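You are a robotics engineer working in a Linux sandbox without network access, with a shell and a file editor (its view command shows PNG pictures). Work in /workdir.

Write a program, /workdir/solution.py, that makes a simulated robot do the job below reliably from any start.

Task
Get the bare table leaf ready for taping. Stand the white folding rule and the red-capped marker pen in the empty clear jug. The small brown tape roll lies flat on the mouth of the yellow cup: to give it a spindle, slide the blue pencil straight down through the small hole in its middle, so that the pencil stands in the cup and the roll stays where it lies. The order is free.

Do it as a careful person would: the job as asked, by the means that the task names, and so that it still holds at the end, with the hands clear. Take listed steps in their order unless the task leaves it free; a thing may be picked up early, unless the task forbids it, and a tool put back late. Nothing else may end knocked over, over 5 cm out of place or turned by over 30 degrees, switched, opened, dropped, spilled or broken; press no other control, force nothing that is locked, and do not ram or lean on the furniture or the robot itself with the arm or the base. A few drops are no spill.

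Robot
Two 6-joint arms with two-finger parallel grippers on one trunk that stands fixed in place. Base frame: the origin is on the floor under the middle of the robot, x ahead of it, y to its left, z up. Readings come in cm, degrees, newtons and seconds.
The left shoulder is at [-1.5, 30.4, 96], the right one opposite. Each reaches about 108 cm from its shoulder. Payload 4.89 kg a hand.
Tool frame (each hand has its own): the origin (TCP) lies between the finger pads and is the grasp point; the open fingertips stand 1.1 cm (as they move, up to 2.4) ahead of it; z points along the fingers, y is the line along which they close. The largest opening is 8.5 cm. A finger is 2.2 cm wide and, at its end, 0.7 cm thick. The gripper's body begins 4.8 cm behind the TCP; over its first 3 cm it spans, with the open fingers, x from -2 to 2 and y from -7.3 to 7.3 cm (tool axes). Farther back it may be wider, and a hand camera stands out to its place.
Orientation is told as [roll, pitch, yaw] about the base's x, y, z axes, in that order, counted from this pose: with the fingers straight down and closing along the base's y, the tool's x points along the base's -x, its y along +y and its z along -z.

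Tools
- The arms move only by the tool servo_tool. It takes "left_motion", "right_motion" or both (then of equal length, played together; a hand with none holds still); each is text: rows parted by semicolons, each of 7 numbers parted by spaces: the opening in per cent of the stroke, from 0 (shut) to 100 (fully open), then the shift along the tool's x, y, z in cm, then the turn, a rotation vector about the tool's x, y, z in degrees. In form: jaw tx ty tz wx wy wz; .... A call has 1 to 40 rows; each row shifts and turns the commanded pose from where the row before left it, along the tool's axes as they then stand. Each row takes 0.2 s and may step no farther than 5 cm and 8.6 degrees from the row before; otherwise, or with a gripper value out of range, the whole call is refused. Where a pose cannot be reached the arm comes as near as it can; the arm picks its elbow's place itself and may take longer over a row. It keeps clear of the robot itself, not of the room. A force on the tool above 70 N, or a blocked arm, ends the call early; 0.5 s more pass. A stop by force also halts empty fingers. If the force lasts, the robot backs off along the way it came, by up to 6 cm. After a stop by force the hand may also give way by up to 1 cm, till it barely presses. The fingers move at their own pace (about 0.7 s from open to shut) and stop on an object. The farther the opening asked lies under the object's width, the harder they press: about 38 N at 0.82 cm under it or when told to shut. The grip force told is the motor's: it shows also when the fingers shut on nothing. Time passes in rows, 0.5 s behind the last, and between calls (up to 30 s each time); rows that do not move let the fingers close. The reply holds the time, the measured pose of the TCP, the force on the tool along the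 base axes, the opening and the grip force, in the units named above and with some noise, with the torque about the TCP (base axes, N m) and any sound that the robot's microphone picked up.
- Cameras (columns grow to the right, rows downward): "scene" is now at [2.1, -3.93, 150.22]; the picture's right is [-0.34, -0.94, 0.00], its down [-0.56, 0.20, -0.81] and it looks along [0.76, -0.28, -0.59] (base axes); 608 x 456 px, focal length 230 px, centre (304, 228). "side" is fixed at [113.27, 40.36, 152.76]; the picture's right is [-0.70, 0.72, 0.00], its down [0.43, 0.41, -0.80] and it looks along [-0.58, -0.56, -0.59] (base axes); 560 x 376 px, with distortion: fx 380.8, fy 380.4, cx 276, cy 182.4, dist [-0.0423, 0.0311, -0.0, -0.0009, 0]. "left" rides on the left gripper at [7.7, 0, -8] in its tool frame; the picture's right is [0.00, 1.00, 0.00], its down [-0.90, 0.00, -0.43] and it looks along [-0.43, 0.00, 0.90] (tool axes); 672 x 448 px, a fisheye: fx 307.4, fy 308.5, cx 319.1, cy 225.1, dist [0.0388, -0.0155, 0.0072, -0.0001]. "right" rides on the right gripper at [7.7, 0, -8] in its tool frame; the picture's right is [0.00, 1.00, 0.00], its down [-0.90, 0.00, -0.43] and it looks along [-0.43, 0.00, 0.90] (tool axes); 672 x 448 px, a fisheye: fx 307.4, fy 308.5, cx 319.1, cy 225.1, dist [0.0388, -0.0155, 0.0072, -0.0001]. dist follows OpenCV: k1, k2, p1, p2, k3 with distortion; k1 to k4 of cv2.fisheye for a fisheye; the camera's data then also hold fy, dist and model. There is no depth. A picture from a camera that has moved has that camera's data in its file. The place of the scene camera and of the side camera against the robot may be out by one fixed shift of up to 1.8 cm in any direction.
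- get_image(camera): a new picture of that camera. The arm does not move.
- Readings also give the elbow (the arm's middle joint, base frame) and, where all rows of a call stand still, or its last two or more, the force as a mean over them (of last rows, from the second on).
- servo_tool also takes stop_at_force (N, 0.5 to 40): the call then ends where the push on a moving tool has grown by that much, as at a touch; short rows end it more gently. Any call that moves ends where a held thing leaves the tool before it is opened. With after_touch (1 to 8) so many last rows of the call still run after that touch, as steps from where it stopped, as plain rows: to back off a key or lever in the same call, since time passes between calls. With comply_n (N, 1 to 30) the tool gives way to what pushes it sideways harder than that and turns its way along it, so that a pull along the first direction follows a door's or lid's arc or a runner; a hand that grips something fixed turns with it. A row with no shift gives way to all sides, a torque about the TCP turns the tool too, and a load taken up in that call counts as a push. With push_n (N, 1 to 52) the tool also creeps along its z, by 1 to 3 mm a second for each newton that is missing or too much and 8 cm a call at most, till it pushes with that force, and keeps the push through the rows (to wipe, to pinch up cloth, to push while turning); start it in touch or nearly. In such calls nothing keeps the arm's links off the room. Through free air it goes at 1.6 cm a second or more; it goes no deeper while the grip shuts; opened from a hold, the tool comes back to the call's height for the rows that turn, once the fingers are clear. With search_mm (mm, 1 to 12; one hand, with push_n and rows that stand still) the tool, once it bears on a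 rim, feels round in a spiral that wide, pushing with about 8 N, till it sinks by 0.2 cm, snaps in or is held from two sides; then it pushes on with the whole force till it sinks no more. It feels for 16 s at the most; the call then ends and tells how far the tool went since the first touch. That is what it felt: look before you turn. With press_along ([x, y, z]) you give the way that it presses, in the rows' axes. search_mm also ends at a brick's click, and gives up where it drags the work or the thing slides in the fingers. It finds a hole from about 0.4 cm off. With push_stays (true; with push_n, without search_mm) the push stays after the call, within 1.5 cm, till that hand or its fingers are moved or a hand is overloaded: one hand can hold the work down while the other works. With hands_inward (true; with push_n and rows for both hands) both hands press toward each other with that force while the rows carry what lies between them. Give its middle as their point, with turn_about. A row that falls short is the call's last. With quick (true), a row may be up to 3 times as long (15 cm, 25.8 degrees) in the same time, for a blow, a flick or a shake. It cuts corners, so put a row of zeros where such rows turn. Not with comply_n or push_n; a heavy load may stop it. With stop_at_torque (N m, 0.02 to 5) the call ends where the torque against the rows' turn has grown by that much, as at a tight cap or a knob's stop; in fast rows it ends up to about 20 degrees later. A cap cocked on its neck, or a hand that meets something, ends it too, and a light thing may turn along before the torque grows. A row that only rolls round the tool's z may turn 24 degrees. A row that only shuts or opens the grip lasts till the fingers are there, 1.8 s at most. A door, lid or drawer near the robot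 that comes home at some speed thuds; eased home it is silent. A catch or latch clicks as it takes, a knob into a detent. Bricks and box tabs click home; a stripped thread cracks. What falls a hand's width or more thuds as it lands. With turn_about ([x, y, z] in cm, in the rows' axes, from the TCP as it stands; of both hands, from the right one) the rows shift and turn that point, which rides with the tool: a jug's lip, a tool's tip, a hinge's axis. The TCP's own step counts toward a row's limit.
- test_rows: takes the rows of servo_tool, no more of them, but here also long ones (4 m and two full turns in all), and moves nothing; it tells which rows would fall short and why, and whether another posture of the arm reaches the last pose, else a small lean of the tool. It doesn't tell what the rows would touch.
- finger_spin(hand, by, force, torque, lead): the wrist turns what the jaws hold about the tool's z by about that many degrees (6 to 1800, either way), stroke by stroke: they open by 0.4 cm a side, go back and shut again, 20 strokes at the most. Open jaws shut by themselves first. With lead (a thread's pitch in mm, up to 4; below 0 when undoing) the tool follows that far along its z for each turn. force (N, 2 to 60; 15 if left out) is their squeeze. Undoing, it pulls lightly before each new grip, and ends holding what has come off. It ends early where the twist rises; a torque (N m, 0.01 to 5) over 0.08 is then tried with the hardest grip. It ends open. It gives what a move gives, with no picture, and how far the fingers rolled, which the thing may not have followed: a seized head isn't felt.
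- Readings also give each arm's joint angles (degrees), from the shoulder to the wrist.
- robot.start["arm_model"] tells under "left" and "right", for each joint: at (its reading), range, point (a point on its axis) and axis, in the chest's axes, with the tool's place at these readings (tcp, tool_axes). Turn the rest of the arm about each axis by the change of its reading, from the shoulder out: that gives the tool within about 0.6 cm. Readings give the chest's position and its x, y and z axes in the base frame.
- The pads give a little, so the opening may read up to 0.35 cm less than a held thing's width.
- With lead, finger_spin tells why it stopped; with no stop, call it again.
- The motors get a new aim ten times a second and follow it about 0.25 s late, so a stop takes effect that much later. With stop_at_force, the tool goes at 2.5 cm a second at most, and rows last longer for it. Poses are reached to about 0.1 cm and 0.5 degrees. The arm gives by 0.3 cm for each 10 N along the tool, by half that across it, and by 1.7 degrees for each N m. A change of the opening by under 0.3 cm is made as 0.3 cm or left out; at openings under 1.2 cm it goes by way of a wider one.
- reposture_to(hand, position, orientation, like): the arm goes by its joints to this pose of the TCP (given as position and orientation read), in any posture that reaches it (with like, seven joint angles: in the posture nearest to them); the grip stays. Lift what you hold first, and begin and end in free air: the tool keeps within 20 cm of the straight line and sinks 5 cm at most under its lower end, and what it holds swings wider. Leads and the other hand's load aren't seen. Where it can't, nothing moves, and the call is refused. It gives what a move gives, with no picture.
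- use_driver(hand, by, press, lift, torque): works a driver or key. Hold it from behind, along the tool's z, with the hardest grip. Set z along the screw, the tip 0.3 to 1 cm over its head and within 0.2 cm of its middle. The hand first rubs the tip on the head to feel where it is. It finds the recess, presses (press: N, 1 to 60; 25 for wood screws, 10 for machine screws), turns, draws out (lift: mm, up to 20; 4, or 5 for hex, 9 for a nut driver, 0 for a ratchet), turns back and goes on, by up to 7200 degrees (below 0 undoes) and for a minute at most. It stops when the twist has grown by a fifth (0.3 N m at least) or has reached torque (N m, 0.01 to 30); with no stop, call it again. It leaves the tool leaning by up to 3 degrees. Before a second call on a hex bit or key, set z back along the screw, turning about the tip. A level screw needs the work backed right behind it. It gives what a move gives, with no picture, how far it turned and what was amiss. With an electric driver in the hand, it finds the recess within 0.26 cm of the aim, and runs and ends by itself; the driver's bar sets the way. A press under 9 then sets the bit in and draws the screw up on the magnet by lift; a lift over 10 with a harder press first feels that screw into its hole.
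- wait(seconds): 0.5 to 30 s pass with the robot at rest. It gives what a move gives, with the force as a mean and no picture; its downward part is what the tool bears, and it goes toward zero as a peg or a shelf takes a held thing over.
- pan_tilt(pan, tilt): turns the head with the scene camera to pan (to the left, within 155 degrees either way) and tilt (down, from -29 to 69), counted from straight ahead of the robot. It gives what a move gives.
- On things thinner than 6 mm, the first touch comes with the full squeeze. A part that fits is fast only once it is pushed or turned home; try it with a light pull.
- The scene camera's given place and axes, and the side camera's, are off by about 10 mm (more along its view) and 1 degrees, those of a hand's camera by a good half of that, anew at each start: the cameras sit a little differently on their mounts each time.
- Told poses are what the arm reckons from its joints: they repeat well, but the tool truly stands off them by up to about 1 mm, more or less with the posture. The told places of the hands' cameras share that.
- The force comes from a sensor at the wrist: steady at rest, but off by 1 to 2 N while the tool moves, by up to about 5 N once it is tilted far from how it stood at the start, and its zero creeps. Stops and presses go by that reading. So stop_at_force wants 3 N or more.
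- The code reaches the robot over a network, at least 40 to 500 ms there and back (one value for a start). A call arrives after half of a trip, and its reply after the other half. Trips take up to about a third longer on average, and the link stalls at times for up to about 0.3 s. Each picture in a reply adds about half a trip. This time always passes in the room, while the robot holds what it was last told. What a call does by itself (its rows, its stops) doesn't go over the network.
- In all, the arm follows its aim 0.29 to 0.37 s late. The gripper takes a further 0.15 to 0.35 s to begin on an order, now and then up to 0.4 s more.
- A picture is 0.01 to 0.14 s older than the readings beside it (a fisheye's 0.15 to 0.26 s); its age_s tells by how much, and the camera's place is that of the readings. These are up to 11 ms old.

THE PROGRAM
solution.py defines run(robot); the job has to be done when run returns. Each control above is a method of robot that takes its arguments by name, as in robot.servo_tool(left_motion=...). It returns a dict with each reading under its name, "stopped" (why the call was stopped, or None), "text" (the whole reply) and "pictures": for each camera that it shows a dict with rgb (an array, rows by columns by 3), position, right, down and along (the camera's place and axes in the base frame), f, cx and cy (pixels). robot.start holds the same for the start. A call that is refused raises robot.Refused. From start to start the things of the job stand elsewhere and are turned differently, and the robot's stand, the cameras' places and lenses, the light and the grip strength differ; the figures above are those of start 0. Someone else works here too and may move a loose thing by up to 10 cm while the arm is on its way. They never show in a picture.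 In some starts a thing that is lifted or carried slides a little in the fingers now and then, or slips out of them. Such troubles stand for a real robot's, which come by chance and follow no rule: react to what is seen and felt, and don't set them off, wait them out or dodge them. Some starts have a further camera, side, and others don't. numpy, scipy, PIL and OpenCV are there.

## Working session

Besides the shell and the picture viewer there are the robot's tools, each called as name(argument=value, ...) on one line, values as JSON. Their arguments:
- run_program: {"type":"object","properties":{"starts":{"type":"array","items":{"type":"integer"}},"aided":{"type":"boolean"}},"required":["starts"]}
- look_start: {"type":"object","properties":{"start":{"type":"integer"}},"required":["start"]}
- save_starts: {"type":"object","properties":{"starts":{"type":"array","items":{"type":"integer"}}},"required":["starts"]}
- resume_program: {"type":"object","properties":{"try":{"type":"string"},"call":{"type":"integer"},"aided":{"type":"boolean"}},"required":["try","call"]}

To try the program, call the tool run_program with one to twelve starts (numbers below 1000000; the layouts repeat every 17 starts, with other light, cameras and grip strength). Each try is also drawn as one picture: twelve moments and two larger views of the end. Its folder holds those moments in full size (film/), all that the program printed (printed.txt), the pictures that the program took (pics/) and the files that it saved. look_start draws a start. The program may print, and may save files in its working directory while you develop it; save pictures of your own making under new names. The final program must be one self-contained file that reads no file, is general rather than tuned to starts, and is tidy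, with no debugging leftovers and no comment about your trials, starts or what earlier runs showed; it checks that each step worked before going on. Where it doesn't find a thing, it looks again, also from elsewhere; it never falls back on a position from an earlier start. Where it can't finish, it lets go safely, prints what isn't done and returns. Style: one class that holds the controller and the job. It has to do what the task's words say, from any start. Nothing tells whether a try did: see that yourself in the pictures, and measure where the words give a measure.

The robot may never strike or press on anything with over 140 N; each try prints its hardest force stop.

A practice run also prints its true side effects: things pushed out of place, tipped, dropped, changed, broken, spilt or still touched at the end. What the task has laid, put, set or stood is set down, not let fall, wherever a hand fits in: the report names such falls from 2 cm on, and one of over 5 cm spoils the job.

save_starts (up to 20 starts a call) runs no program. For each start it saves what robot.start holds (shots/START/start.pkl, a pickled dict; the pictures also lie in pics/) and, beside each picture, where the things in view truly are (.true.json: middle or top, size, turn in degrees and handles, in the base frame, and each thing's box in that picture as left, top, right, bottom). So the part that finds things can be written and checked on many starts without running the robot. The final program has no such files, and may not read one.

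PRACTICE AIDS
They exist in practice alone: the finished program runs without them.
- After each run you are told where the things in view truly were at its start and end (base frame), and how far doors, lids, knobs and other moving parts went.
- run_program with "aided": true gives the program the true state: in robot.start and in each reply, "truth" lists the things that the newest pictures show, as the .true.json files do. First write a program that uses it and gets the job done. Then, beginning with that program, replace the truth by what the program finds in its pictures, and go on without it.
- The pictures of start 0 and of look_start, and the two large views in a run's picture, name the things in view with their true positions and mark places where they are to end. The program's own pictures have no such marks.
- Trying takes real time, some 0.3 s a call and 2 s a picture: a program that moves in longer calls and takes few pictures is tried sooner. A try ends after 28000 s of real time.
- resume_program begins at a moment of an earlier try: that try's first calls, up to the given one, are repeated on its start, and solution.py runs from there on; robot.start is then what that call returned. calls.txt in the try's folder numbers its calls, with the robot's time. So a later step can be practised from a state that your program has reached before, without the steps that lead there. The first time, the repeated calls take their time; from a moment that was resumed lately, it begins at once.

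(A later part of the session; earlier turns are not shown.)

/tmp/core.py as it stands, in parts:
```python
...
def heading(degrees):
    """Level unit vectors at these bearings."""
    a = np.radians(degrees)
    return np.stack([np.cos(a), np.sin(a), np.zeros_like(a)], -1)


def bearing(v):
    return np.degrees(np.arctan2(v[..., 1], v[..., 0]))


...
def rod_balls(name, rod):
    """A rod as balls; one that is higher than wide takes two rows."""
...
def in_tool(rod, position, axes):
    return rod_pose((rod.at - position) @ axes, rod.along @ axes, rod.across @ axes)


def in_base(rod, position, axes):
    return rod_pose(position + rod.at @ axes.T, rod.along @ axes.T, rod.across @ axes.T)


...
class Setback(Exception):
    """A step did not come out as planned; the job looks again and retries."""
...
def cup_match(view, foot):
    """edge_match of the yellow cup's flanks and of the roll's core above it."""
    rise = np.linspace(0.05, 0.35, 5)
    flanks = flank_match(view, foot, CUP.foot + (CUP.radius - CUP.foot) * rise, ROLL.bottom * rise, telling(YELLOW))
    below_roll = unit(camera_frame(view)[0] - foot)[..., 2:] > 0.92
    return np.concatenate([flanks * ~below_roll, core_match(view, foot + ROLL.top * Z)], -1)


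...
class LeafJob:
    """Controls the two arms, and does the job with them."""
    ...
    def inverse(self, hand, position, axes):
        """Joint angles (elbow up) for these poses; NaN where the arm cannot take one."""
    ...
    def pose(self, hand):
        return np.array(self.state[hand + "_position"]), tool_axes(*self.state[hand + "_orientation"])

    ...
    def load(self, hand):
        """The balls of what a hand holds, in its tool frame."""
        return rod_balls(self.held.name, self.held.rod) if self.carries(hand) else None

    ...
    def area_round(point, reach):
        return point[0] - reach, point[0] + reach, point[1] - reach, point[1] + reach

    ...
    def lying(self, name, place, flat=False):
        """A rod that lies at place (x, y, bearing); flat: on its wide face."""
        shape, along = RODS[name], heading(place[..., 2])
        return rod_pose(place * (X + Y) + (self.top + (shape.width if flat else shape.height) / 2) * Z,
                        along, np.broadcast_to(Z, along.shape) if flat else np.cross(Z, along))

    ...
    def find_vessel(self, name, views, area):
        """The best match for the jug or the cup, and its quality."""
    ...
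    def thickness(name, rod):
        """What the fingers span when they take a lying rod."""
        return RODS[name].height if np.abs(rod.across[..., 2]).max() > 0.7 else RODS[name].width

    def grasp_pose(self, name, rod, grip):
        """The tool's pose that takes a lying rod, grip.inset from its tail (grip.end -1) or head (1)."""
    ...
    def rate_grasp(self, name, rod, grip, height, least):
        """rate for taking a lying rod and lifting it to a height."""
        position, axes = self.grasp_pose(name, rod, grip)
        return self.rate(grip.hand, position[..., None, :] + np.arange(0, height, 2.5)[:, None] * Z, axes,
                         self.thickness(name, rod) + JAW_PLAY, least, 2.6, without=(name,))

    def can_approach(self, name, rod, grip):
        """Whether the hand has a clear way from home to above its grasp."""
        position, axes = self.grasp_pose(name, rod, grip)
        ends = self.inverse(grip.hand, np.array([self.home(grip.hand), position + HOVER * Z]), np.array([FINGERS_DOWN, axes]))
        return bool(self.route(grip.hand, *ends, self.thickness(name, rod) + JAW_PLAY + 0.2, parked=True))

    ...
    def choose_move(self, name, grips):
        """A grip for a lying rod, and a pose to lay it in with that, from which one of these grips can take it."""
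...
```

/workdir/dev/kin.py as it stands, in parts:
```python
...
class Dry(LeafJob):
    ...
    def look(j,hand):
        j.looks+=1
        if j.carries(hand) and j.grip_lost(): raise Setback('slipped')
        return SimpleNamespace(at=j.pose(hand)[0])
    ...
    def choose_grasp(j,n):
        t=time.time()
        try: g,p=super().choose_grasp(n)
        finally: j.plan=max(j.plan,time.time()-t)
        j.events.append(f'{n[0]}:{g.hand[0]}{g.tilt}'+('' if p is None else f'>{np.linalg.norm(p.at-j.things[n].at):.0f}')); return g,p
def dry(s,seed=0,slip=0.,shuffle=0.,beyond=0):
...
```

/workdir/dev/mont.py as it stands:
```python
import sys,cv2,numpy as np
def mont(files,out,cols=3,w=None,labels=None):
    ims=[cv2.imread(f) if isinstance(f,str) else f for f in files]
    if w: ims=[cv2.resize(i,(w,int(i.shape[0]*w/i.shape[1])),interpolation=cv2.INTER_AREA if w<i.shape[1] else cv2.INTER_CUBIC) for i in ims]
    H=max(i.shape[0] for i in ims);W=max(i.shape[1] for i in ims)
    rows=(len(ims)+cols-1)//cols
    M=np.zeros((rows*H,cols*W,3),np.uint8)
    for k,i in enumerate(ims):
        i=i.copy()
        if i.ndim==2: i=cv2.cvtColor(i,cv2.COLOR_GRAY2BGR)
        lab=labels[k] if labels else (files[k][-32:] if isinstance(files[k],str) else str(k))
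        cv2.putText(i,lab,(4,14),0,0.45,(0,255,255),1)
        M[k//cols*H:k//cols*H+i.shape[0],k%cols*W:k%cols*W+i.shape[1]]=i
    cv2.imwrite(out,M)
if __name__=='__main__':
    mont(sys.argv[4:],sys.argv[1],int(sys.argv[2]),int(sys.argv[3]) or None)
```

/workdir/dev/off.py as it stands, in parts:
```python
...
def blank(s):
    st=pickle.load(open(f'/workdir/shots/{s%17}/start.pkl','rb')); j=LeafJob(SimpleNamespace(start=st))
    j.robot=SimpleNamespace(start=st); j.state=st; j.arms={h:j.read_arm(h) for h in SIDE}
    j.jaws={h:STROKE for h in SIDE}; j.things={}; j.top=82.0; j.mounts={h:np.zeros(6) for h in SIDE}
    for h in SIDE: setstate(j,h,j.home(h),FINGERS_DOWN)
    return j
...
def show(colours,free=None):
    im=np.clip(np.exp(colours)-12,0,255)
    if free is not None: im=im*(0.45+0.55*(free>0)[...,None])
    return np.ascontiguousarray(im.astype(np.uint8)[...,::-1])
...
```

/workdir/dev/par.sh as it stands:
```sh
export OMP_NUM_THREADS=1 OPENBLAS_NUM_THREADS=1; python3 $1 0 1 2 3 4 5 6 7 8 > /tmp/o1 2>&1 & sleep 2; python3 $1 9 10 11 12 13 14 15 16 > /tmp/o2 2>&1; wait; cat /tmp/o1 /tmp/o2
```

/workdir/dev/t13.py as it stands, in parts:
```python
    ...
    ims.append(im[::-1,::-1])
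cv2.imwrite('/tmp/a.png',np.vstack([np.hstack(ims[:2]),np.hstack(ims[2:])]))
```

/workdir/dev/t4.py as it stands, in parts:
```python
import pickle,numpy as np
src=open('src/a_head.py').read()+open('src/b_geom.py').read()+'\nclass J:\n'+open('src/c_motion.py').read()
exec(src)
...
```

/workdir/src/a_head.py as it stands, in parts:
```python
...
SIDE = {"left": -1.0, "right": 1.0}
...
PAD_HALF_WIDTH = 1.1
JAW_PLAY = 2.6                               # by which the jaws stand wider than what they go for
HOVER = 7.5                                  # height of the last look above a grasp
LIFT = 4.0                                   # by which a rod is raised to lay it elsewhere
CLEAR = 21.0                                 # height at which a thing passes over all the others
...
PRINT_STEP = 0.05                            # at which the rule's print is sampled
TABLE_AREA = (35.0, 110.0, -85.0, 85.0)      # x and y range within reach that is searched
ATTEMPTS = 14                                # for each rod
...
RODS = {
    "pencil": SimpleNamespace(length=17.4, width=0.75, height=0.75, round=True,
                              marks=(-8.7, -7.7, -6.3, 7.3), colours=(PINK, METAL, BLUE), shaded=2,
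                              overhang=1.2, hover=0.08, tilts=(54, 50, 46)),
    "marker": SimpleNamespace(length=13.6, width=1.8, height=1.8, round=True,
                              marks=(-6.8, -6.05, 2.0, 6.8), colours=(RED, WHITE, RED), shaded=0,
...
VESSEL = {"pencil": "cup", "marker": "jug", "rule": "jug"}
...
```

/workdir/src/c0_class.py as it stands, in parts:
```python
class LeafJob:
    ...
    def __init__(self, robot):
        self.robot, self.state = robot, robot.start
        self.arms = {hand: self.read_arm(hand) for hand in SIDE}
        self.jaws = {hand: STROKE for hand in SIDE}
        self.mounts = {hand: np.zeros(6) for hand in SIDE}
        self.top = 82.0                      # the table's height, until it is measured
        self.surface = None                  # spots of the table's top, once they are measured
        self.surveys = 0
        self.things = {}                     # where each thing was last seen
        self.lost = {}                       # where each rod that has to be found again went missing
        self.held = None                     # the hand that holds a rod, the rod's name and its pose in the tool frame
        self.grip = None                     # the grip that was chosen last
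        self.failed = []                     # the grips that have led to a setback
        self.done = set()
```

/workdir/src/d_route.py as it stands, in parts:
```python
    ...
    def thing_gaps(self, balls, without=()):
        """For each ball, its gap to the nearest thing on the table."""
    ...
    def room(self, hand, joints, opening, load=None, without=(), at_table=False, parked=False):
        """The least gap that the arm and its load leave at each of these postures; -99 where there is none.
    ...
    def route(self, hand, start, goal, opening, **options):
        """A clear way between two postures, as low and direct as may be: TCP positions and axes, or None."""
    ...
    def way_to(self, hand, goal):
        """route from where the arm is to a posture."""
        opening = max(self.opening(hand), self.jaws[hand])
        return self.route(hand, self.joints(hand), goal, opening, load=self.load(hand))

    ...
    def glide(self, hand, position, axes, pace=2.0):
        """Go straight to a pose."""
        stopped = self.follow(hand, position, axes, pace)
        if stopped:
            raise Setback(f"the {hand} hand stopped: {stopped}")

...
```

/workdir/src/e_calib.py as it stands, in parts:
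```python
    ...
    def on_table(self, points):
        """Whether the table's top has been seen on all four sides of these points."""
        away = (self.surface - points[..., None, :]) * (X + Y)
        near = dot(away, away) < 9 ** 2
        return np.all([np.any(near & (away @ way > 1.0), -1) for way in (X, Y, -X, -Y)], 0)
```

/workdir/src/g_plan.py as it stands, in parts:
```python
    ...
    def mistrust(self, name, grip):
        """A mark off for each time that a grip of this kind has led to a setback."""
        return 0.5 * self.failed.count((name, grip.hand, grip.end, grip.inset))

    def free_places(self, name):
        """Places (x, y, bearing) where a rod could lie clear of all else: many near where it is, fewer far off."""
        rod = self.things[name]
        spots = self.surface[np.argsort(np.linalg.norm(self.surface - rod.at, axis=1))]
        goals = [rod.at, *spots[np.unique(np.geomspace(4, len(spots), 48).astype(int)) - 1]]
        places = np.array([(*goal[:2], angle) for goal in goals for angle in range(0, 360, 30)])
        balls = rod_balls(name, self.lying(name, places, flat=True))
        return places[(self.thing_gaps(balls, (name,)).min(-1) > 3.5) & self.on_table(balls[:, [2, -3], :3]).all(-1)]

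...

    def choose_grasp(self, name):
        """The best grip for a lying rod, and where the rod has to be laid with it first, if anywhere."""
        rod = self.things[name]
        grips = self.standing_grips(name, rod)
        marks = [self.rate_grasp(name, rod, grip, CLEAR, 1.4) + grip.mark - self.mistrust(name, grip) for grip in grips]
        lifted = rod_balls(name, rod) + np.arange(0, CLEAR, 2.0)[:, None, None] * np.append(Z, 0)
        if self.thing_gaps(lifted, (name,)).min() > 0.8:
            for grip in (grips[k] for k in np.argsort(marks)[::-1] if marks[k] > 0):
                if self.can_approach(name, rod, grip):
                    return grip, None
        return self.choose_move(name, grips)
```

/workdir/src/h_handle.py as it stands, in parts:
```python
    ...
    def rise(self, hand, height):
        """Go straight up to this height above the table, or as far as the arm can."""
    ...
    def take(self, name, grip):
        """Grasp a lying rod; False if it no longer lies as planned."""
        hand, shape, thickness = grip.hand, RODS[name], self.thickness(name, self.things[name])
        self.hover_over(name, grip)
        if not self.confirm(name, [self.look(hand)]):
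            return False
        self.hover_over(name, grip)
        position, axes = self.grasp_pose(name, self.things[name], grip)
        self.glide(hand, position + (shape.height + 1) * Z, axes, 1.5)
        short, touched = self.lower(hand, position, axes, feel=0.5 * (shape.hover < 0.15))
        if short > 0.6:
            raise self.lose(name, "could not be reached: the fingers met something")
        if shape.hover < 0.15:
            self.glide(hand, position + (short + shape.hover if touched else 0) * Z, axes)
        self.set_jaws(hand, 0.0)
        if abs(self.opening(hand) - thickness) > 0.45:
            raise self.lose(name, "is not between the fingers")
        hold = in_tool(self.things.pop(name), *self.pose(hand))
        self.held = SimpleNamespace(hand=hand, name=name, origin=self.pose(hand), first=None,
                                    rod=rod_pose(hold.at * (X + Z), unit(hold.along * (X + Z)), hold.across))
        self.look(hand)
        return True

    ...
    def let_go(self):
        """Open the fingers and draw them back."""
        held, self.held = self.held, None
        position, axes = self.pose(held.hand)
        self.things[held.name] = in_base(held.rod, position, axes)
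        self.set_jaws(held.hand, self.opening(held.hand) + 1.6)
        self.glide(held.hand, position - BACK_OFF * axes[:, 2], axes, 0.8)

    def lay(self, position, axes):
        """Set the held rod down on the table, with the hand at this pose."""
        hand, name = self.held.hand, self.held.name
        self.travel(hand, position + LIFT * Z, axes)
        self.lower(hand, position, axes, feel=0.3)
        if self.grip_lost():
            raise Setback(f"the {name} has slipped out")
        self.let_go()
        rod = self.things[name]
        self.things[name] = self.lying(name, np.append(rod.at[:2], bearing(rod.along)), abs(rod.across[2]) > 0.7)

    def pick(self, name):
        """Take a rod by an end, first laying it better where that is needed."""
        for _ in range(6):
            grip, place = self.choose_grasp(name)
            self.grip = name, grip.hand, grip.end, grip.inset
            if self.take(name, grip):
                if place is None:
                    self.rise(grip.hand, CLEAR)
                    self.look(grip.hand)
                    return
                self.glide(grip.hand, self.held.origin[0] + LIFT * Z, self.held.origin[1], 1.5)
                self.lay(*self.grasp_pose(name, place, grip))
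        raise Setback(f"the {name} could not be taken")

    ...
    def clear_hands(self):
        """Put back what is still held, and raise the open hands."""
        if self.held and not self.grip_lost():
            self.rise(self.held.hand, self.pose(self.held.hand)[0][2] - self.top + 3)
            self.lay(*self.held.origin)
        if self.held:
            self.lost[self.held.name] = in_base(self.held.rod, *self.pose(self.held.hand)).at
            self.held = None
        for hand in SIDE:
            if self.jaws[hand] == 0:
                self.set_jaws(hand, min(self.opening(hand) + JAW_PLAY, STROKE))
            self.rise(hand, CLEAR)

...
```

```bash
cat /tmp/o1 /tmp/o2; ps aux | grep kin.py | head
```

```text
0 0 FAIL 985s plan 2s p:l54 p:l0>0 p:r50>0 m:r0>0 m:l0>0 r:r50 r:r0>0 the pencil is not between the fingers. x14 the marker is not between the fingers. x14 the rule is not between the fingers. x14
0 1 FAIL 961s plan 2s p:l54 p:r54 p:l0>0 m:r50 m:l0>0 r:r0>0 r:r25>0 the pencil is not between the fingers. x14 the marker is not between the fingers. x14 the rule is not between the fingers. x14
0 2 FAIL 947s plan 1s p:l54 p:l0>0 m:r0>4 m:r0>0 m:l0>4 r:r50 r:r0>0 the pencil is not between the fingers. x14 the marker is not between the fingers. x14 the rule is not between the fingers. x14
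0 3 FAIL 945s plan 2s p:l54 p:l0>0 p:r50>0 m:r50 m:l0>0 r:r50 r:r40 r:r0>0 the pencil is not between the fingers. x14 the marker is not between the fingers. x14 the rule is not between the fingers. x14
1 0 FAIL 945s plan 2s p:l0>0 m:r50 m:l50 m:r40 r:r50 r:r0>0 the pencil is not between the fingers. x14 the marker is not between the fingers. x14 the rule is not between the fingers. x14
1 1 FAIL 966s plan 2s p:l46 p:l0>0 m:r50 m:l50 m:l0>0 m:r0>0 r:r50 r:r0>0 the pencil is not between the fingers. x14 the marker is not between the fingers. x14 the rule is not between the fingers. x14
1 2 FAIL 988s plan 1s p:l0>0 m:r50 m:r45 m:l50 r:r50 r:r0>0 the pencil is not between the fingers. x14 the marker is not between the fingers. x14 the rule is not between the fingers. x14
1 3 FAIL 952s plan 3s p:l0>0 m:r50 m:l45 m:l0>0 m:r0>0 m:l25>0 r:r50 r:r0>0 the pencil is not between the fingers. x14 the marker is not between the fingers. x14 the rule is not between the fingers. x14
2 0 FAIL 861s plan 3s p:l0>0 m:r0>0 r:r50 r:r0>0 the pencil is not between the fingers. x14 the marker is not between the fingers. x14 the rule is not between the fingers. x14
2 1 FAIL 857s plan 3s p:l50 p:l0>7 m:r50 m:r0>0 r:r50 r:r0>0 the pencil is not between the fingers. x14 the marker is not between the fingers. x14 the rule is not between the fingers. x14
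2 2 FAIL 898s plan 2s p:l0>0 m:r0>6 m:r25>6 m:l25>16 m:l25>6 r:r50 r:r40 r:r0>0 the pencil is not between the fingers. x14 the marker is not between the fingers. x14 the rule is not between the fingers. x14
2 3 FAIL 908s plan 3s p:l54 p:l0>4 m:r0>0 m:l50>6 r:r50 r:r40 r:r0>6 the pencil is not between the fingers. x14 the marker is not between the fingers. x14 the rule is not between the fingers. x14
9 0 FAIL 1000s plan 2s p:l54 p:l0>0 m:r50 m:l50 m:l0>0 m:r0>0 r:r50 r:r0>0 the pencil is not between the fingers. x14 the marker is not between the fingers. x14 the rule is not between the fingers. x14
9 1 FAIL 955s plan 3s p:l54 p:l0>4 m:l50 m:l0>0 m:r0>0 m:r25>0 m:l25>0 r:r50 r:r0>0 the pencil is not between the fingers. x14 the marker is not between the fingers. x14 the rule is not between the fingers. x14
9 2 FAIL 1007s plan 2s p:l0>0 m:l50 m:r45 m:l25>0 m:r25>6 m:r0>0 r:r50 r:r0>0 r:l50>9 the pencil is not between the fingers. x14 the marker is not between the fingers. x14 the rule is not between the fingers. x14
9 3 FAIL 1070s plan 3s p:l54 p:l0>0 m:r50 m:l50 m:l0>0 r:r50 r:l50 r:r0>0 the pencil is not between the fingers. x14 the marker is not between the fingers. x14 the rule is not between the fingers. x14
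10 0 FAIL 1007s plan 1s p:l46 p:l0>0 p:r50>0 m:l50>7 m:l25>7 m:r50>6 m:r25>6 r:r50 r:r0>0 the pencil is not between the fingers. x14 the marker is not between the fingers. x14 the rule is not between the fingers. x14
10 1 FAIL 1142s plan 1s p:r54 p:l46 p:l0>0 p:r25>0 m:l50>10 r:r50 r:r0>0 r:l25>0 r:l0>4 the pencil is not between the fingers. x14 the marker is not between the fingers. x14 the rule is not between the fingers. x14
10 2 FAIL 997s plan 2s p:r54 p:l46 p:l0>0 p:r50>0 m:r50 m:l0>0 m:r0>0 r:r50 r:r0>0 the pencil is not between the fingers. x14 the marker is not between the fingers. x14 the rule is not between the fingers. x14
10 3 FAIL 926s plan 1s p:l46 p:l0>0 m:r50 m:r50>5 m:r25>5 m:r0>5 m:l0>5 r:r50 r:r0>0 the pencil is not between the fingers. x14 the marker is not between the fingers. x14 the rule is not between the fingers. x14
11 0 FAIL 874s plan 2s p:l0>5 m:r50 m:r0>0 r:r50 r:r0>0 the pencil is not between the fingers. x14 the marker is not between the fingers. x14 the rule is not between the fingers. x14
11 1 FAIL 854s plan 2s p:l0>0 m:r50 m:r40 m:r0>0 r:r50 r:r0>0 the pencil is not between the fingers. x14 the marker is not between the fingers. x14 the rule is not between the fingers. x14
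11 2 FAIL 871s plan 2s p:l0>4 m:r50 m:r0>0 r:r50 r:r25>7 r:r0>7 the pencil is not between the fingers. x14 the marker is not between the fingers. x14 the rule is not between the fingers. x14
11 3 FAIL 888s plan 2s p:l0>0 m:r50 m:r50>0 r:r50 r:r0>0 the pencil is not between the fingers. x14 the marker is not between the fingers. x14 the rule is not between the fingers. x14
12 0 FAIL 1002s plan 3s p:l0>0 p:l25>0 m:r50 m:l50 m:l0>0 r:r50 r:l50 the pencil is not between the fingers. x14 the marker is not between the fingers. x14 the rule is not between the fingers. x14
agent     3912  0.0  0.1   5260  4200 ?        S    01:07   0:00 bash par.sh kin.py
agent     4041  0.0  0.0   4320  2656 ?        S    01:17   0:00 grep kin.py
```

```bash
kill -- -$(cat /tmp/bash_jobs.1000/eb531d3a75ba/pid); cd /workdir; sed -i 's/self\.grip = None                     #/self.chosen = None                   #/; s/self\.grip\b/self.chosen/g' src/*.py; grep -n "self.chosen" src/*; cd dev; time K='[0,1,2,3],0,0.7,0' Q=1 timeout 560 bash par.sh kin.py
```

```text
src/c0_class.py:17:        self.chosen = None                   # the grip that was chosen last
src/h_handle.py:167:            self.chosen = name, grip.hand, grip.end, grip.inset
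src/h_handle.py:275:                self.failed.append(self.chosen)
src/h_handle.py:276:            self.chosen = None
16 0 FAIL 155s plan 1s p:l25>0 p:l54 r:r50 no hand can take the marker where it lies. x14
real	2m18.607s
user	4m11.124s
sys	0m3.916s
```

```bash
cd /workdir/dev; cat > t14.py <<'EOF'
from kin import *
s,seed,slip,sh,bey=eval(sys.argv[1]); n=sys.argv[2]
j,bad=dry(s,seed,slip,sh,bey); print(j.events,bad)
for k,t in j.T.items(): print(k,t.at,bearing(t.along) if k in RODS else getattr(t,'handle',''))
rod=j.things[n]; shape=RODS[n]
for hand,end,tilt,inset in product(SIDE,(-1,1),(0,25,50),(shape.length/2-1.1,2.2)):
    g=SimpleNamespace(hand=hand,end=end,tilt=tilt,inset=inset); p,R=j.grasp_pose(n,rod,g); q=j.inverse(hand,p,R)
    print(hand,end,tilt,inset,j.room(hand,q[None],j.thickness(n,rod)+JAW_PLAY,without=(n,),at_table=True,parked=True),j.rate_grasp(n,rod,g,8.5,.3))
EOF
python3 t14.py 16,0,0,0.7,0 marker
```

```text
['p:l25>0', 'p:l54', 'r:r50'] ['no hand can take the marker where it lies. x14']
marker [68.79  7.75 82.9 ] 73.84636403487964
jug [73.64 -3.62 82.  ] 127.0
cup [82.69 52.18 82.  ] 
rule [76.02 -4.99 93.32] -29.9995840847782
left -1 0 5.699999999999999 [-1.84] -9.0
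left -1 0 2.2 [-3.93] -9.0
left -1 25 5.699999999999999 [-3.76] -9.0
left -1 25 2.2 [-2.09] -9.0
left -1 50 5.699999999999999 [-1.73] -9.0
left -1 50 2.2 [-1.2] -9.0
left 1 0 5.699999999999999 [-1.38] -9.0
left 1 0 2.2 [-3.01] -9.0
left 1 25 5.699999999999999 [-0.89] -9.0
left 1 25 2.2 [1.91] 1.2351358853853667
left 1 50 5.699999999999999 [3.15] 1.5
left 1 50 2.2 [3.53] 1.5
right -1 0 5.699999999999999 [-1.84] -9.0
right -1 0 2.2 [-3.93] -9.0
right -1 25 5.699999999999999 [-3.76] -9.0
right -1 25 2.2 [-2.09] -9.0
right -1 50 5.699999999999999 [-1.73] -9.0
right -1 50 2.2 [-1.2] -9.0
right 1 0 5.699999999999999 [-1.38] -9.0
right 1 0 2.2 [-3.01] -9.0
right 1 25 5.699999999999999 [-99.] -9.0
right 1 25 2.2 [-99.] -9.0
right 1 50 5.699999999999999 [-99.] -9.0
right 1 50 2.2 [-99.] -9.0
```

```bash
cd /workdir/dev; time K='[4,5,6,7],0.02,0.3,12' Q=1 timeout 570 bash par.sh kin.py
```

```text
0 5 FAIL 157s plan 1s p:l54 m:r50 drop m(84,-41,-9) r:r50 no hand can take the marker where it lies. x13
0 6 ok 281s plan 1s p:l54 drop p(60,3,-165) p:l0>0 drop p(63,12,135) p:r54 m:r50 r:r50 slipped. x1
0 7 FAIL 196s plan 3s p:l54 drop p(85,16,20) drop p(86,-2,86) m:r50 r:r50 slipped. x1 no hand can take the pencil where it lies. x12
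1 6 FAIL 249s plan 1s p:l0>0 p:l54 m:r50 drop m(90,-5,-148) m:r0>16 m:l50 drop m(85,-18,-164) r:r50 slipped. x1 no hand can take the marker where it lies. x12
1 7 ok 276s plan 2s p:l0>0 p:l54 drop p(55,25,-131) m:r50 drop m(58,0,112) m:l0>0 r:r50 slipped. x1
3 4 ok 313s plan 1s p:l0>0 p:l54 drop p(64,42,83) drop p(80,14,148) p:r50>26 m:l50 r:r50 slipped. x1
3 5 FAIL 203s plan 1s p:l0>0 p:l54 drop p(92,20,78) m:l50 drop m(60,22,-58) r:r50 slipped. x1 no hand can take the pencil where it lies. x13
3 6 FAIL 172s plan 1s p:l0>0 p:l54 drop p(81,19,23) m:l50 drop m(85,-6,167) r:r50 no hand can take the pencil where it lies. x13 slipped. x1 no hand can take the marker where it lies. x13
3 7 FAIL 223s plan 1s p:l0>0 p:l54 m:l50 drop m(77,-12,51) m:r25>5 m:r50 r:r50 drop r(69,11,143) slipped. x1 no hand can take the rule where it lies. x13
5 7 ok 271s plan 1s p:l54 m:r0>8 drop m(65,18,24) m:l50 drop m(62,1,34) m:l50>6 m:r50 r:r50 slipped. x1
6 4 FAIL 281s plan 1s p:l0>0 p:l54 m:l0>0 m:r50 drop m(70,1,-103) m:r50>6 drop m(69,10,156) r:r50 slipped. x2 no hand can take the marker where it lies. x12
6 7 ok 340s plan 1s p:l0>5 p:l54 drop p(78,19,-35) p:l25>7 drop p(74,49,-144) p:l0>0 m:l0>13 m:l50 r:r50 slipped. x1
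7 5 ok 291s plan 1s p:l0>0 p:l54 drop p(66,10,-96) p:l50>4 drop p(85,17,-79) m:r50 r:r50 slipped. x2
7 7 ok 295s plan 1s p:l0>0 p:l54 drop p(78,21,-41) p:l50>8 drop p(73,30,146) m:r50 r:r50 slipped. x1
8 5 ok 320s plan 1s p:l0>0 p:l54 drop p(65,7,42) p:l25>14 drop p(63,-1,-90) p:l0>6 m:r50 r:r50 slipped. x1
10 4 ok 317s plan 1s p:l46 drop p(74,-18,77) p:l50>15 p:r54 drop p(68,-34,36) p:r25>0 m:l0>0 m:r50 r:r50 slipped. x1
10 5 ok 272s plan 1s p:l46 drop p(64,34,-52) drop p(87,-2,150) p:r0>9 p:r54 m:r50 r:r50 slipped. x1
10 6 ok 273s plan 1s p:l46 m:r50 drop m(73,-26,27) m:r25>9 drop m(71,-21,-15) m:r25>4 r:r50 slipped. x1
11 4 ok 276s plan 1s p:r46 drop p(73,5,-119) p:l50>0 p:l54 drop p(69,22,-174) p:l0>0 m:r50 r:r50 slipped. x1
11 5 ok 284s plan 1s p:l0>0 p:l54 drop p(54,25,69) drop p(70,17,-170) p:l25>0 m:r50 r:r50 slipped. x1
11 6 ok 270s plan 0s p:r54 drop p(70,-4,42) p:l54 drop p(76,-9,-168) p:r0>0 m:r50 r:r50 slipped. x2
12 4 ok 275s plan 1s p:l54 drop p(60,50,116) p:l0>0 drop p(66,21,-178) p:l25>0 m:r50 r:r50 slipped. x1
12 5 ok 277s plan 1s p:l0>0 p:l54 drop p(64,55,-121) p:l46 drop p(69,47,-156) p:l50>9 m:l45 r:r50 slipped. x1
13 4 ok 266s plan 1s p:l54 drop p(52,-5,-98) drop p(59,-14,179) p:l25>9 m:r50 r:r50 slipped. x1
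13 6 FAIL 205s plan 1s p:l0>0 p:l54 m:r50 drop m(47,-38,-92) m:r50>8 drop m(53,-43,-87) r:r50 no hand can take the marker where it lies. x12
13 7 ok 282s plan 0s p:l54 drop p(50,-10,-0) p:r25>0 p:r54 drop p(44,-10,-152) p:l0>0 m:r50 r:r50 slipped. x1
14 4 ok 268s plan 0s p:l54 drop p(60,17,-50) p:l50>5 drop p(55,22,-57) m:r50 r:r50 slipped. x2
14 6 FAIL 245s plan 1s p:l54 drop p(62,-9,171) p:r50>47 p:r54 m:r50 drop m(86,-12,26) r:r50 slipped. x1 no hand can take the marker where it lies. x13
14 7 FAIL 213s plan 0s p:l54 drop p(78,7,24) p:l0>9 drop p(87,-4,-163) m:r50 r:r50 no hand can take the pencil where it lies. x12
15 5 FAIL 209s plan 1s p:l0>4 p:l54 m:r50 drop m(63,24,-109) drop m(72,-7,-136) r:r50 slipped. x1 no hand can take the marker where it lies. x12
15 6 FAIL 229s plan 1s p:l0>0 p:l54 m:r50 drop m(79,-10,-148) r:r50 drop r(59,-7,-94) r:l25>5 slipped. x1 no hand can take the marker where it lies. x13
16 5 FAIL 190s plan 1s p:l0>0 p:l54 drop p(97,55,-131) m:r50 drop m(92,0,168) r:r50 slipped. x2 no hand can take the pencil where it lies. x13 no hand can take the marker where it lies. x13
real	4m26.928s
user	7m24.684s
sys	0m5.528s
```

```bash
cd /workdir/dev; cat > t14.py <<'EOF'
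from kin import *
cases=[(0,5),(0,7),(1,6),(3,5),(3,6),(3,7),(6,4),(13,6),(14,6),(14,7),(15,5),(15,6),(16,5)]
stuck=[]
class Stop(Exception): pass
def cm(j,n,grips):
    try: return LeafJob.choose_move(j,n,grips)
    except Setback:
        stuck.append((j.s,n,copy.deepcopy(j.things),j.surface)); j.T.pop(n); j.stood.add(n); j.done.add(n); j.things.pop(n); raise
Dry.choose_move=cm
for s,seed in cases:
    Dry.s=s; dry(s,seed,0.02,0.3,12)
Dry.s=16; dry(16,0,0,0.7,0)
pickle.dump(stuck,open('stuck.pkl','wb'))
EOF
cat > t15.py <<'EOF'
from kin import *
ims=[]
for s,n,things,surf in pickle.load(open('stuck.pkl','rb')):
    j=blank(s); j.things=things; j.surface=surf; rod=things[n]; shape=RODS[n]; ok=[]
    for hand,end,tilt,inset in product(SIDE,(-1,1),(0,25,50),(shape.length/2-1.1,2.2)):
        g=SimpleNamespace(hand=hand,end=end,tilt=tilt,inset=inset)
        if j.rate_grasp(n,rod,g,8.5,.3)>0: ok.append(f'{hand[0]}{end},{tilt},{inset:.0f}'+('' if j.can_approach(n,rod,g) else 'X'))
    try: t=time.time(); g,p=j.choose_grasp(n); res=f'OK {vars(g)} {None if p is None else p.at} {time.time()-t:.1f}s'
    except Setback: res='stuck'
    print(s,n,rod.at[:2],int(bearing(rod.along)),'gap %.1f'%j.thing_gaps(rod_balls(n,rod),(n,)).min(),ok,res)
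    im=np.full((200,200,3),255,np.uint8); P=lambda p:(int(100-(p[1]-rod.at[1])*4),int(100-(p[0]-rod.at[0])*4))
    for k,t in things.items():
        if k in RODS: cv2.line(im,P(t.at-t.along*RODS[k].length/2),P(t.at+t.along*RODS[k].length/2),(0,0,255) if k==n else (0,0,0),int(RODS[k].width*4))
        else: cv2.circle(im,P(t.at),24 if k=='jug' else 20,(255,0,0) if k=='jug' else (0,180,180),1)
        if k=='jug': cv2.line(im,P(t.at),P(t.at+10*heading(np.float64(t.handle))),(255,0,0),3)
    cv2.putText(im,f'{s} {n} {rod.at[0]:.0f},{rod.at[1]:.0f}',(2,12),0,.45,(0,0,0)); im[-1]=0; im[:,-1]=0; ims.append(im)
ims+=[ims[0]*0]*(-len(ims)%6); cv2.imwrite('/tmp/a.png',np.vstack([np.hstack(ims[i:i+6]) for i in range(0,len(ims),6)]))
EOF
python3 t14.py; python3 t15.py
```

```text
0 marker [ 84.41 -41.11] -9 gap 1.0 [] stuck
0 pencil [86.5  -1.84] 86 gap 2.0 ['l1,25,2', 'l1,50,8', 'l1,50,2'] stuck
1 marker [ 84.54 -18.1 ] -164 gap 1.5 [] stuck
3 pencil [92.04 19.81] 78 gap 5.7 [] stuck
3 pencil [81.23 18.72] 23 gap 2.2 [] stuck
3 marker [85.26 -5.81] 167 gap 1.6 [] stuck
3 rule [69.2  11.33] 143 gap 0.8 ['l1,0,2', 'l1,25,2', 'l1,50,11', 'l1,50,2', 'r1,0,2', 'r1,25,2', 'r1,50,11', 'r1,50,2'] stuck
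6 marker [69.06  9.57] 156 gap 0.5 [] stuck
13 marker [ 52.73 -43.35] -86 gap 1.2 [] stuck
14 marker [ 86.37 -11.81] 25 gap 1.9 [] stuck
14 pencil [86.81 -3.65] -162 gap 1.8 [] stuck
15 marker [71.71 -7.3 ] -135 gap 0.3 [] stuck
15 marker [79.08 -9.69] -147 gap 0.6 [] stuck
16 pencil [96.55 54.51] -130 gap 3.9 [] stuck
16 marker [91.96  0.27] 168 gap 2.2 [] stuck
16 marker [68.79  7.75] 73 gap 0.7 ['l1,25,2', 'l1,50,6', 'l1,50,2'] stuck
```

View /tmp/a.png

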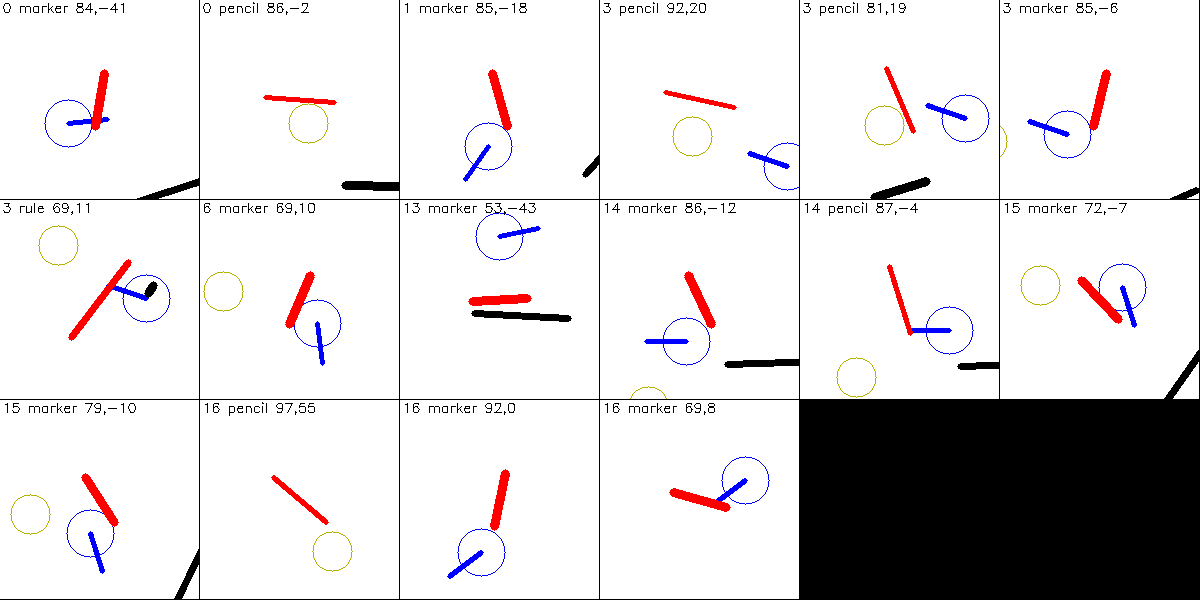

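```bash
cd /workdir; python3 - <<'EOF'
def sub(f,a,b,c=1):
    s=open(f).read(); assert s.count(a)>=1,(f,a); open(f,'w').write(s.replace(a,b) if c==0 else s.replace(a,b,c))
s=open('src/g_plan.py').read()
i=s.index('    def free_places'); k=s.index('    def choose_grasp')
s=s[:i]+'''    def free_places(self, name, rod):
        """Places (x, y, bearing) where a rod could lie clear of all else: many near this pose, then a few far off."""
        spots = self.surface[np.argsort(np.linalg.norm(self.surface - rod.at, axis=1))]
        goals = [rod.at, *spots[np.unique(np.geomspace(4, len(spots), 48).astype(int)) - 1]]
        places = np.array([(*goal[:2], bearing(rod.along) + 30 * k) for goal in goals for k in sorted(range(-5, 7), key=abs)])
        balls = rod_balls(name, self.lying(name, places, flat=True))
        return places[(self.thing_gaps(balls, (name,)).min(-1) > 3.5) & self.on_table(balls[:, [2, -3], :3]).all(-1)]

    def lift_off(self, name, rod, grip):
        """TCP positions and axes that raise a gripped rod, first drawing it out from under what is over it; or None."""
        position, axes = self.grasp_pose(name, rod, grip)
        load, opening = rod_balls(name, in_tool(rod, position, axes)), self.thickness(name, rod)
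        for draw in (0, 4, 8, 12):
            low = position + 0.5 * Z + np.linspace(0, draw, 7)[:, None] * grip.end * rod.along
            way = np.vstack([low, low[-1] + np.linspace(0, LIFT - 0.5, 5)[:, None] * Z])
            facing = np.broadcast_to(axes, (len(way), 3, 3))
            room = self.room(grip.hand, self.inverse(grip.hand, way, facing), opening, load, (name,), True, True)
            if room[-1] > 1.2 and room.min() > min(room[0] - 0.3, 0.8):
                return way, facing
        return None

    def can_carry(self, name, rod, grip, laid):
        """Whether the hand has a clear way on which to take a rod to where it shall be laid."""
        start, (goal, axes) = self.lift_off(name, rod, grip), self.grasp_pose(name, laid, grip)
        ends = self.inverse(grip.hand, np.array([start[0][-1], goal + LIFT * Z]), np.array([start[1][-1], axes]))
        return bool(self.route(grip.hand, *ends, self.thickness(name, rod), without=(name,), parked=True,
                               load=rod_balls(name, in_tool(laid, goal, axes))))

    def choose_move(self, name, grips):
        """A grip for a lying rod, and a pose to lay it in with that, from which one of these grips can take it.

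        Where there is no such pose, the rod is brought nearer to the robot and to its vessel.
        """
        rod, shape = self.things[name], RODS[name]
        flat, places = self.thickness(name, rod) > shape.width, self.free_places(name, rod)
        laid = self.lying(name, places, flat)
        nearer = -1.0 - 0.05 * (np.abs(places[:, 0] - HANDY) + np.abs(places[:, 1] - self.things[VESSEL[name]].at[1]) / 2)
        after = np.max([nearer] + [self.rate_grasp(name, laid, grip, CLEAR, 1.8) + grip.mark for grip in grips], 0)
        after -= 0.02 * np.linalg.norm(laid.at - rod.at, axis=-1) + 0.05 * np.arccos(np.clip(laid.along @ rod.along, -1, 1))
        middle = shape.length / 2 - PAD_HALF_WIDTH
        for tilts, insets in (((0, 25, 50), (middle, 2.2)), ((12, 37, 45, 54), (middle, middle - 2, 1.0, 0.2))):
            moves = []
            for hand, end, tilt, inset in product(SIDE, (-1, 1), tilts, insets):
                grip = SimpleNamespace(hand=hand, end=end, tilt=tilt, inset=inset)
                mark = self.rate_grasp(name, rod, grip, HOVER + 1, 0.3)
                if mark > 0 and self.lift_off(name, rod, grip):
                    marks = np.minimum(mark, self.rate_grasp(name, laid, grip, HOVER + 1, 1.0))
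                    off = 0.004 * tilt + 0.3 * (inset < 3) + self.mistrust(name, grip)
                    moves += [(marks[k] + after[k] - off, grip, k) for k in np.argsort(-marks - after)[:3] if marks[k] > 0]
            for _, grip, k in sorted(moves, key=lambda move: -move[0])[:24]:
                place = self.lying(name, places[k], flat)
                if self.can_carry(name, rod, grip, place) and self.can_approach(name, rod, grip):
                    return grip, place
        raise Setback(f"no hand can take the {name} where it lies")

'''+s[k:]
open('src/g_plan.py','w').write(s)
sub('src/a_head.py',"TABLE_AREA =","HANDY = 62.0                                 # how far ahead the hands work best\nTABLE_AREA =")
sub('src/h_handle.py','''        hold = in_tool(self.things.pop(name), *self.pose(hand))
        self.held = SimpleNamespace(hand=hand, name=name, origin=self.pose(hand), first=None,
''','''        hold = in_tool(self.things[name], *self.pose(hand))
        self.held = SimpleNamespace(hand=hand, name=name, grip=grip, taken=self.things.pop(name), first=None,
''')
sub('src/h_handle.py','''                self.glide(grip.hand, self.held.origin[0] + LIFT * Z, self.held.origin[1], 1.5)
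                self.lay(*self.grasp_pose(name, place, grip))
''','''                way = self.lift_off(name, self.held.taken, grip)
                if way is None:
                    raise Setback(f"the {name} cannot be raised")
                self.glide(grip.hand, *way, 1.2)
                self.lay(place)
''')
sub('src/h_handle.py','''    def lay(self, position, axes):
        """Set the held rod down on the table, with the hand at this pose."""
        hand, name = self.held.hand, self.held.name
''','''    def lay(self, place):
        """Set the held rod down on the table, in this pose."""
        hand, name = self.held.hand, self.held.name
        position, axes = self.grasp_pose(name, place, self.held.grip)
''')
sub('src/h_handle.py','''    def pick(self, name):''','''    def put_back(self):
        """Lay the held rod on the table again, as near as may be to where it was taken."""
        name, grip, taken = self.held.name, self.held.grip, self.held.taken
        if np.linalg.norm(in_base(self.held.rod, *self.pose(grip.hand)).at - taken.at) < 0.5:
            return self.let_go()
        flat, places = self.thickness(name, taken) > RODS[name].width, self.free_places(name, taken)
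        for place in places[self.rate_grasp(name, self.lying(name, places, flat), grip, HOVER, 1.0) > 0][:30]:
            position, axes = self.grasp_pose(name, self.lying(name, place, flat), grip)
            if self.way_to(grip.hand, self.inverse(grip.hand, position + LIFT * Z, axes)):
                return self.lay(self.lying(name, place, flat))
        self.rise(grip.hand, self.pose(grip.hand)[0][2] - self.top + 5)
        raise Setback(f"there is no way to put the {name} back")

    def pick(self, name):''')
sub('src/h_handle.py','''            self.rise(self.held.hand, self.pose(self.held.hand)[0][2] - self.top + 3)
            self.lay(*self.held.origin)
''','''            self.put_back()
''')
sub('dev/kin.py',"j.grip","j.hold",0)
sub('dev/kin.py',"j.hold_lost","j.grip_lost",0)
EOF
cd dev; python3 t15.py | cut -c1-250
```

```text
0 marker [ 84.41 -41.11] -9 gap 1.0 [] stuck
0 pencil [86.5  -1.84] 86 gap 2.0 ['l1,25,2', 'l1,50,8', 'l1,50,2'] stuck
1 marker [ 84.54 -18.1 ] -164 gap 1.5 [] stuck
3 pencil [92.04 19.81] 78 gap 5.7 [] stuck
3 pencil [81.23 18.72] 23 gap 2.2 [] stuck
3 marker [85.26 -5.81] 167 gap 1.6 [] stuck
3 rule [69.2  11.33] 143 gap 0.8 ['l1,0,2', 'l1,25,2', 'l1,50,11', 'l1,50,2', 'r1,0,2', 'r1,25,2', 'r1,50,11', 'r1,50,2'] OK {'hand': 'right', 'end': 1, 'tilt': 50, 'inset': 10.65} [65.94 16.61 82.85] 1.2s
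6 marker [69.06  9.57] 156 gap 0.5 [] stuck
13 marker [ 52.73 -43.35] -86 gap 1.2 [] stuck
14 marker [ 86.37 -11.81] 25 gap 1.9 [] stuck
14 pencil [86.81 -3.65] -162 gap 1.8 [] stuck
15 marker [71.71 -7.3 ] -135 gap 0.3 [] stuck
15 marker [79.08 -9.69] -147 gap 0.6 [] stuck
16 pencil [96.55 54.51] -130 gap 3.9 [] OK {'hand': 'left', 'end': 1, 'tilt': 12, 'inset': 7.6} [79.37 59.81 82.38] 0.3s
16 marker [91.96  0.27] 168 gap 2.2 [] stuck
16 marker [68.79  7.75] 73 gap 0.7 ['l1,25,2', 'l1,50,6', 'l1,50,2'] OK {'hand': 'left', 'end': 1, 'tilt': 50, 'inset': 5.699999999999999} [64.92 12.75 82.9 ] 1.3s
```

```bash
cd /workdir/dev; cat > t16.py <<'EOF'
from off import *
ims=[]
for run in ['010_start0','010_start3','010_start4','010_start5','010_start6','010_start7']+[f'012_start{k}' for k in range(8,17)]:
    V,E=load(run); j=blank(int(run.split('start')[1]))
    for v in V:
        if v.held is not None and v.held.name=='pencil' and 'cup' in v.things:
            c=v.things['cup'].at; p=v.tool[0]
            if np.hypot(*(p-c)[:2])<3 and p[2]<108:
                j.things=pickle.loads(pickle.dumps(v.things)); j.top=v.top
                t,g=j.find_vessel('cup',[v],j.area_round(c,12))
                print(run,round(g,2),(t.at-c)[:2]); im=show(v.colours,v.free); ims.append(cv2.resize(im,None,fx=.5,fy=.5))
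cv2.imwrite('/tmp/a.png',np.vstack([np.hstack(ims[i:i+4]) for i in (0,4,8)]))
EOF
python3 t16.py
```

```text
010_start0 0.14 [5.19 9.08]
010_start3 0.14 [ 6.69 -5.93]
010_start4 0.17 [11.48 -1.18]
010_start5 0.1 [-7.45  3.71]
010_start6 0.14 [ 8.59 -5.33]
010_start7 0.16 [ 7.62 -1.15]
012_start8 0.14 [-9.4  -1.96]
012_start9 0.18 [10.28 -2.76]
012_start11 0.18 [-7.04 -8.51]
012_start13 0.12 [-6.65  1.89]
012_start14 0.45 [2.64 2.83]
012_start15 0.14 [ 8.   -1.12]
012_start16 0.13 [8.27 3.56]
```

View /tmp/a.png

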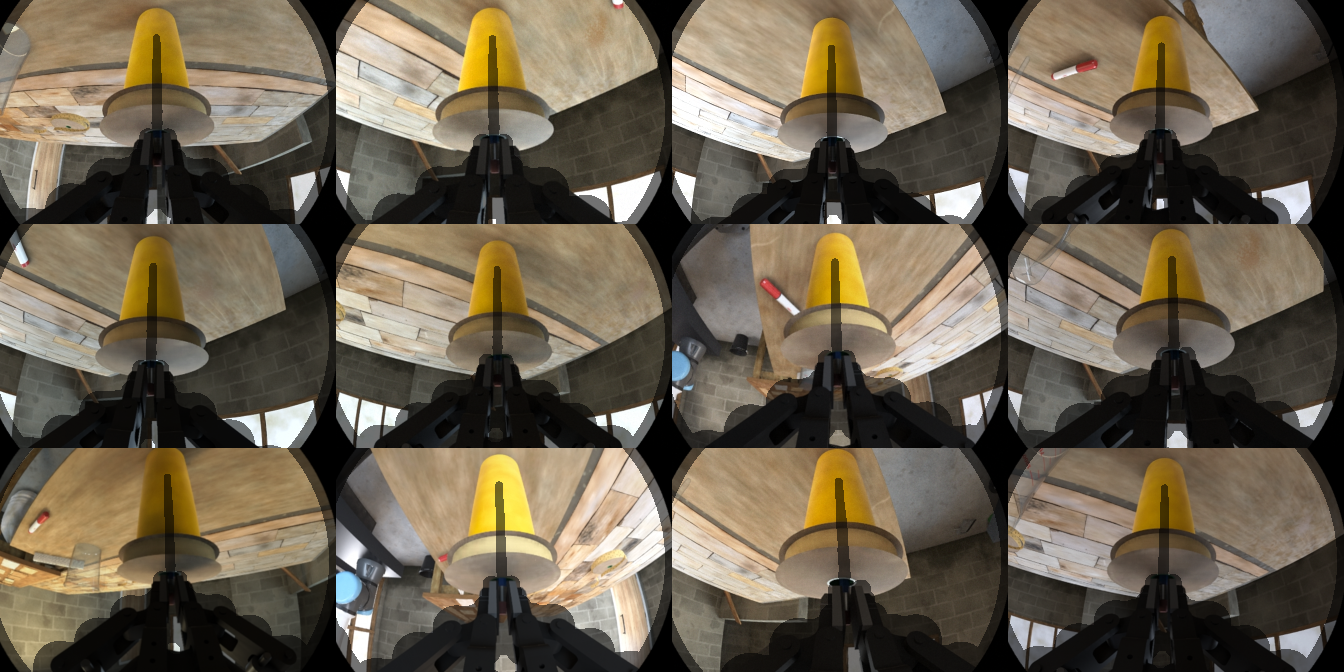

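```bash
cd /workdir/dev; cat > t16.py <<'EOF'
from off import *
for run in ['010_start0','010_start3','010_start4','010_start5','010_start6','010_start7']+[f'012_start{k}' for k in range(8,17)]:
    V,E=load(run); j=blank(int(run.split('start')[1]))
    for v in V:
        if v.held is not None and v.held.name=='pencil' and 'cup' in v.things:
            c=v.things['cup'].at; p=v.tool[0]
            if np.hypot(*(p-c)[:2])<3 and p[2]<108:
                f=lambda P:(lambda m:m[0].sum(-1)/np.maximum(m[1].sum(-1),1))(cup_match(v,P)[:,:,:10])
                m=cup_match(v,c[None])[:,0]
                print(run,f(c[None]),m[1].sum(),[round(f(c+r*heading(np.arange(0,360,15.))).max(),2) for r in (0.3,1,2,3,5)])
EOF
python3 t16.py
```

```text
010_start0 [0.77] 10.0 [np.float64(0.74), np.float64(0.57), np.float64(0.63), np.float64(0.58), np.float64(0.55)]
010_start3 [0.67] 10.0 [np.float64(0.66), np.float64(0.53), np.float64(0.55), np.float64(0.5), np.float64(0.52)]
010_start4 [0.65] 11.0 [np.float64(0.66), np.float64(0.56), np.float64(0.57), np.float64(0.54), np.float64(0.61)]
010_start5 [0.58] 10.0 [np.float64(0.58), np.float64(0.51), np.float64(0.56), np.float64(0.57), np.float64(0.54)]
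010_start6 [0.69] 10.0 [np.float64(0.68), np.float64(0.55), np.float64(0.55), np.float64(0.52), np.float64(0.47)]
010_start7 [0.72] 10.0 [np.float64(0.69), np.float64(0.56), np.float64(0.57), np.float64(0.54), np.float64(0.51)]
012_start8 [0.52] 10.0 [np.float64(0.53), np.float64(0.41), np.float64(0.45), np.float64(0.47), np.float64(0.41)]
012_start9 [0.65] 10.0 [np.float64(0.63), np.float64(0.51), np.float64(0.53), np.float64(0.54), np.float64(0.51)]
012_start11 [0.66] 10.0 [np.float64(0.64), np.float64(0.56), np.float64(0.54), np.float64(0.51), np.float64(0.52)]
012_start13 [0.52] 10.0 [np.float64(0.57), np.float64(0.42), np.float64(0.33), np.float64(0.29), np.float64(0.27)]
012_start14 [0.58] 13.0 [np.float64(0.57), np.float64(0.54), np.float64(0.49), np.float64(0.57), np.float64(0.48)]
012_start15 [0.68] 10.0 [np.float64(0.69), np.float64(0.55), np.float64(0.65), np.float64(0.57), np.float64(0.54)]
012_start16 [0.6] 10.0 [np.float64(0.6), np.float64(0.47), np.float64(0.47), np.float64(0.49), np.float64(0.53)]
```

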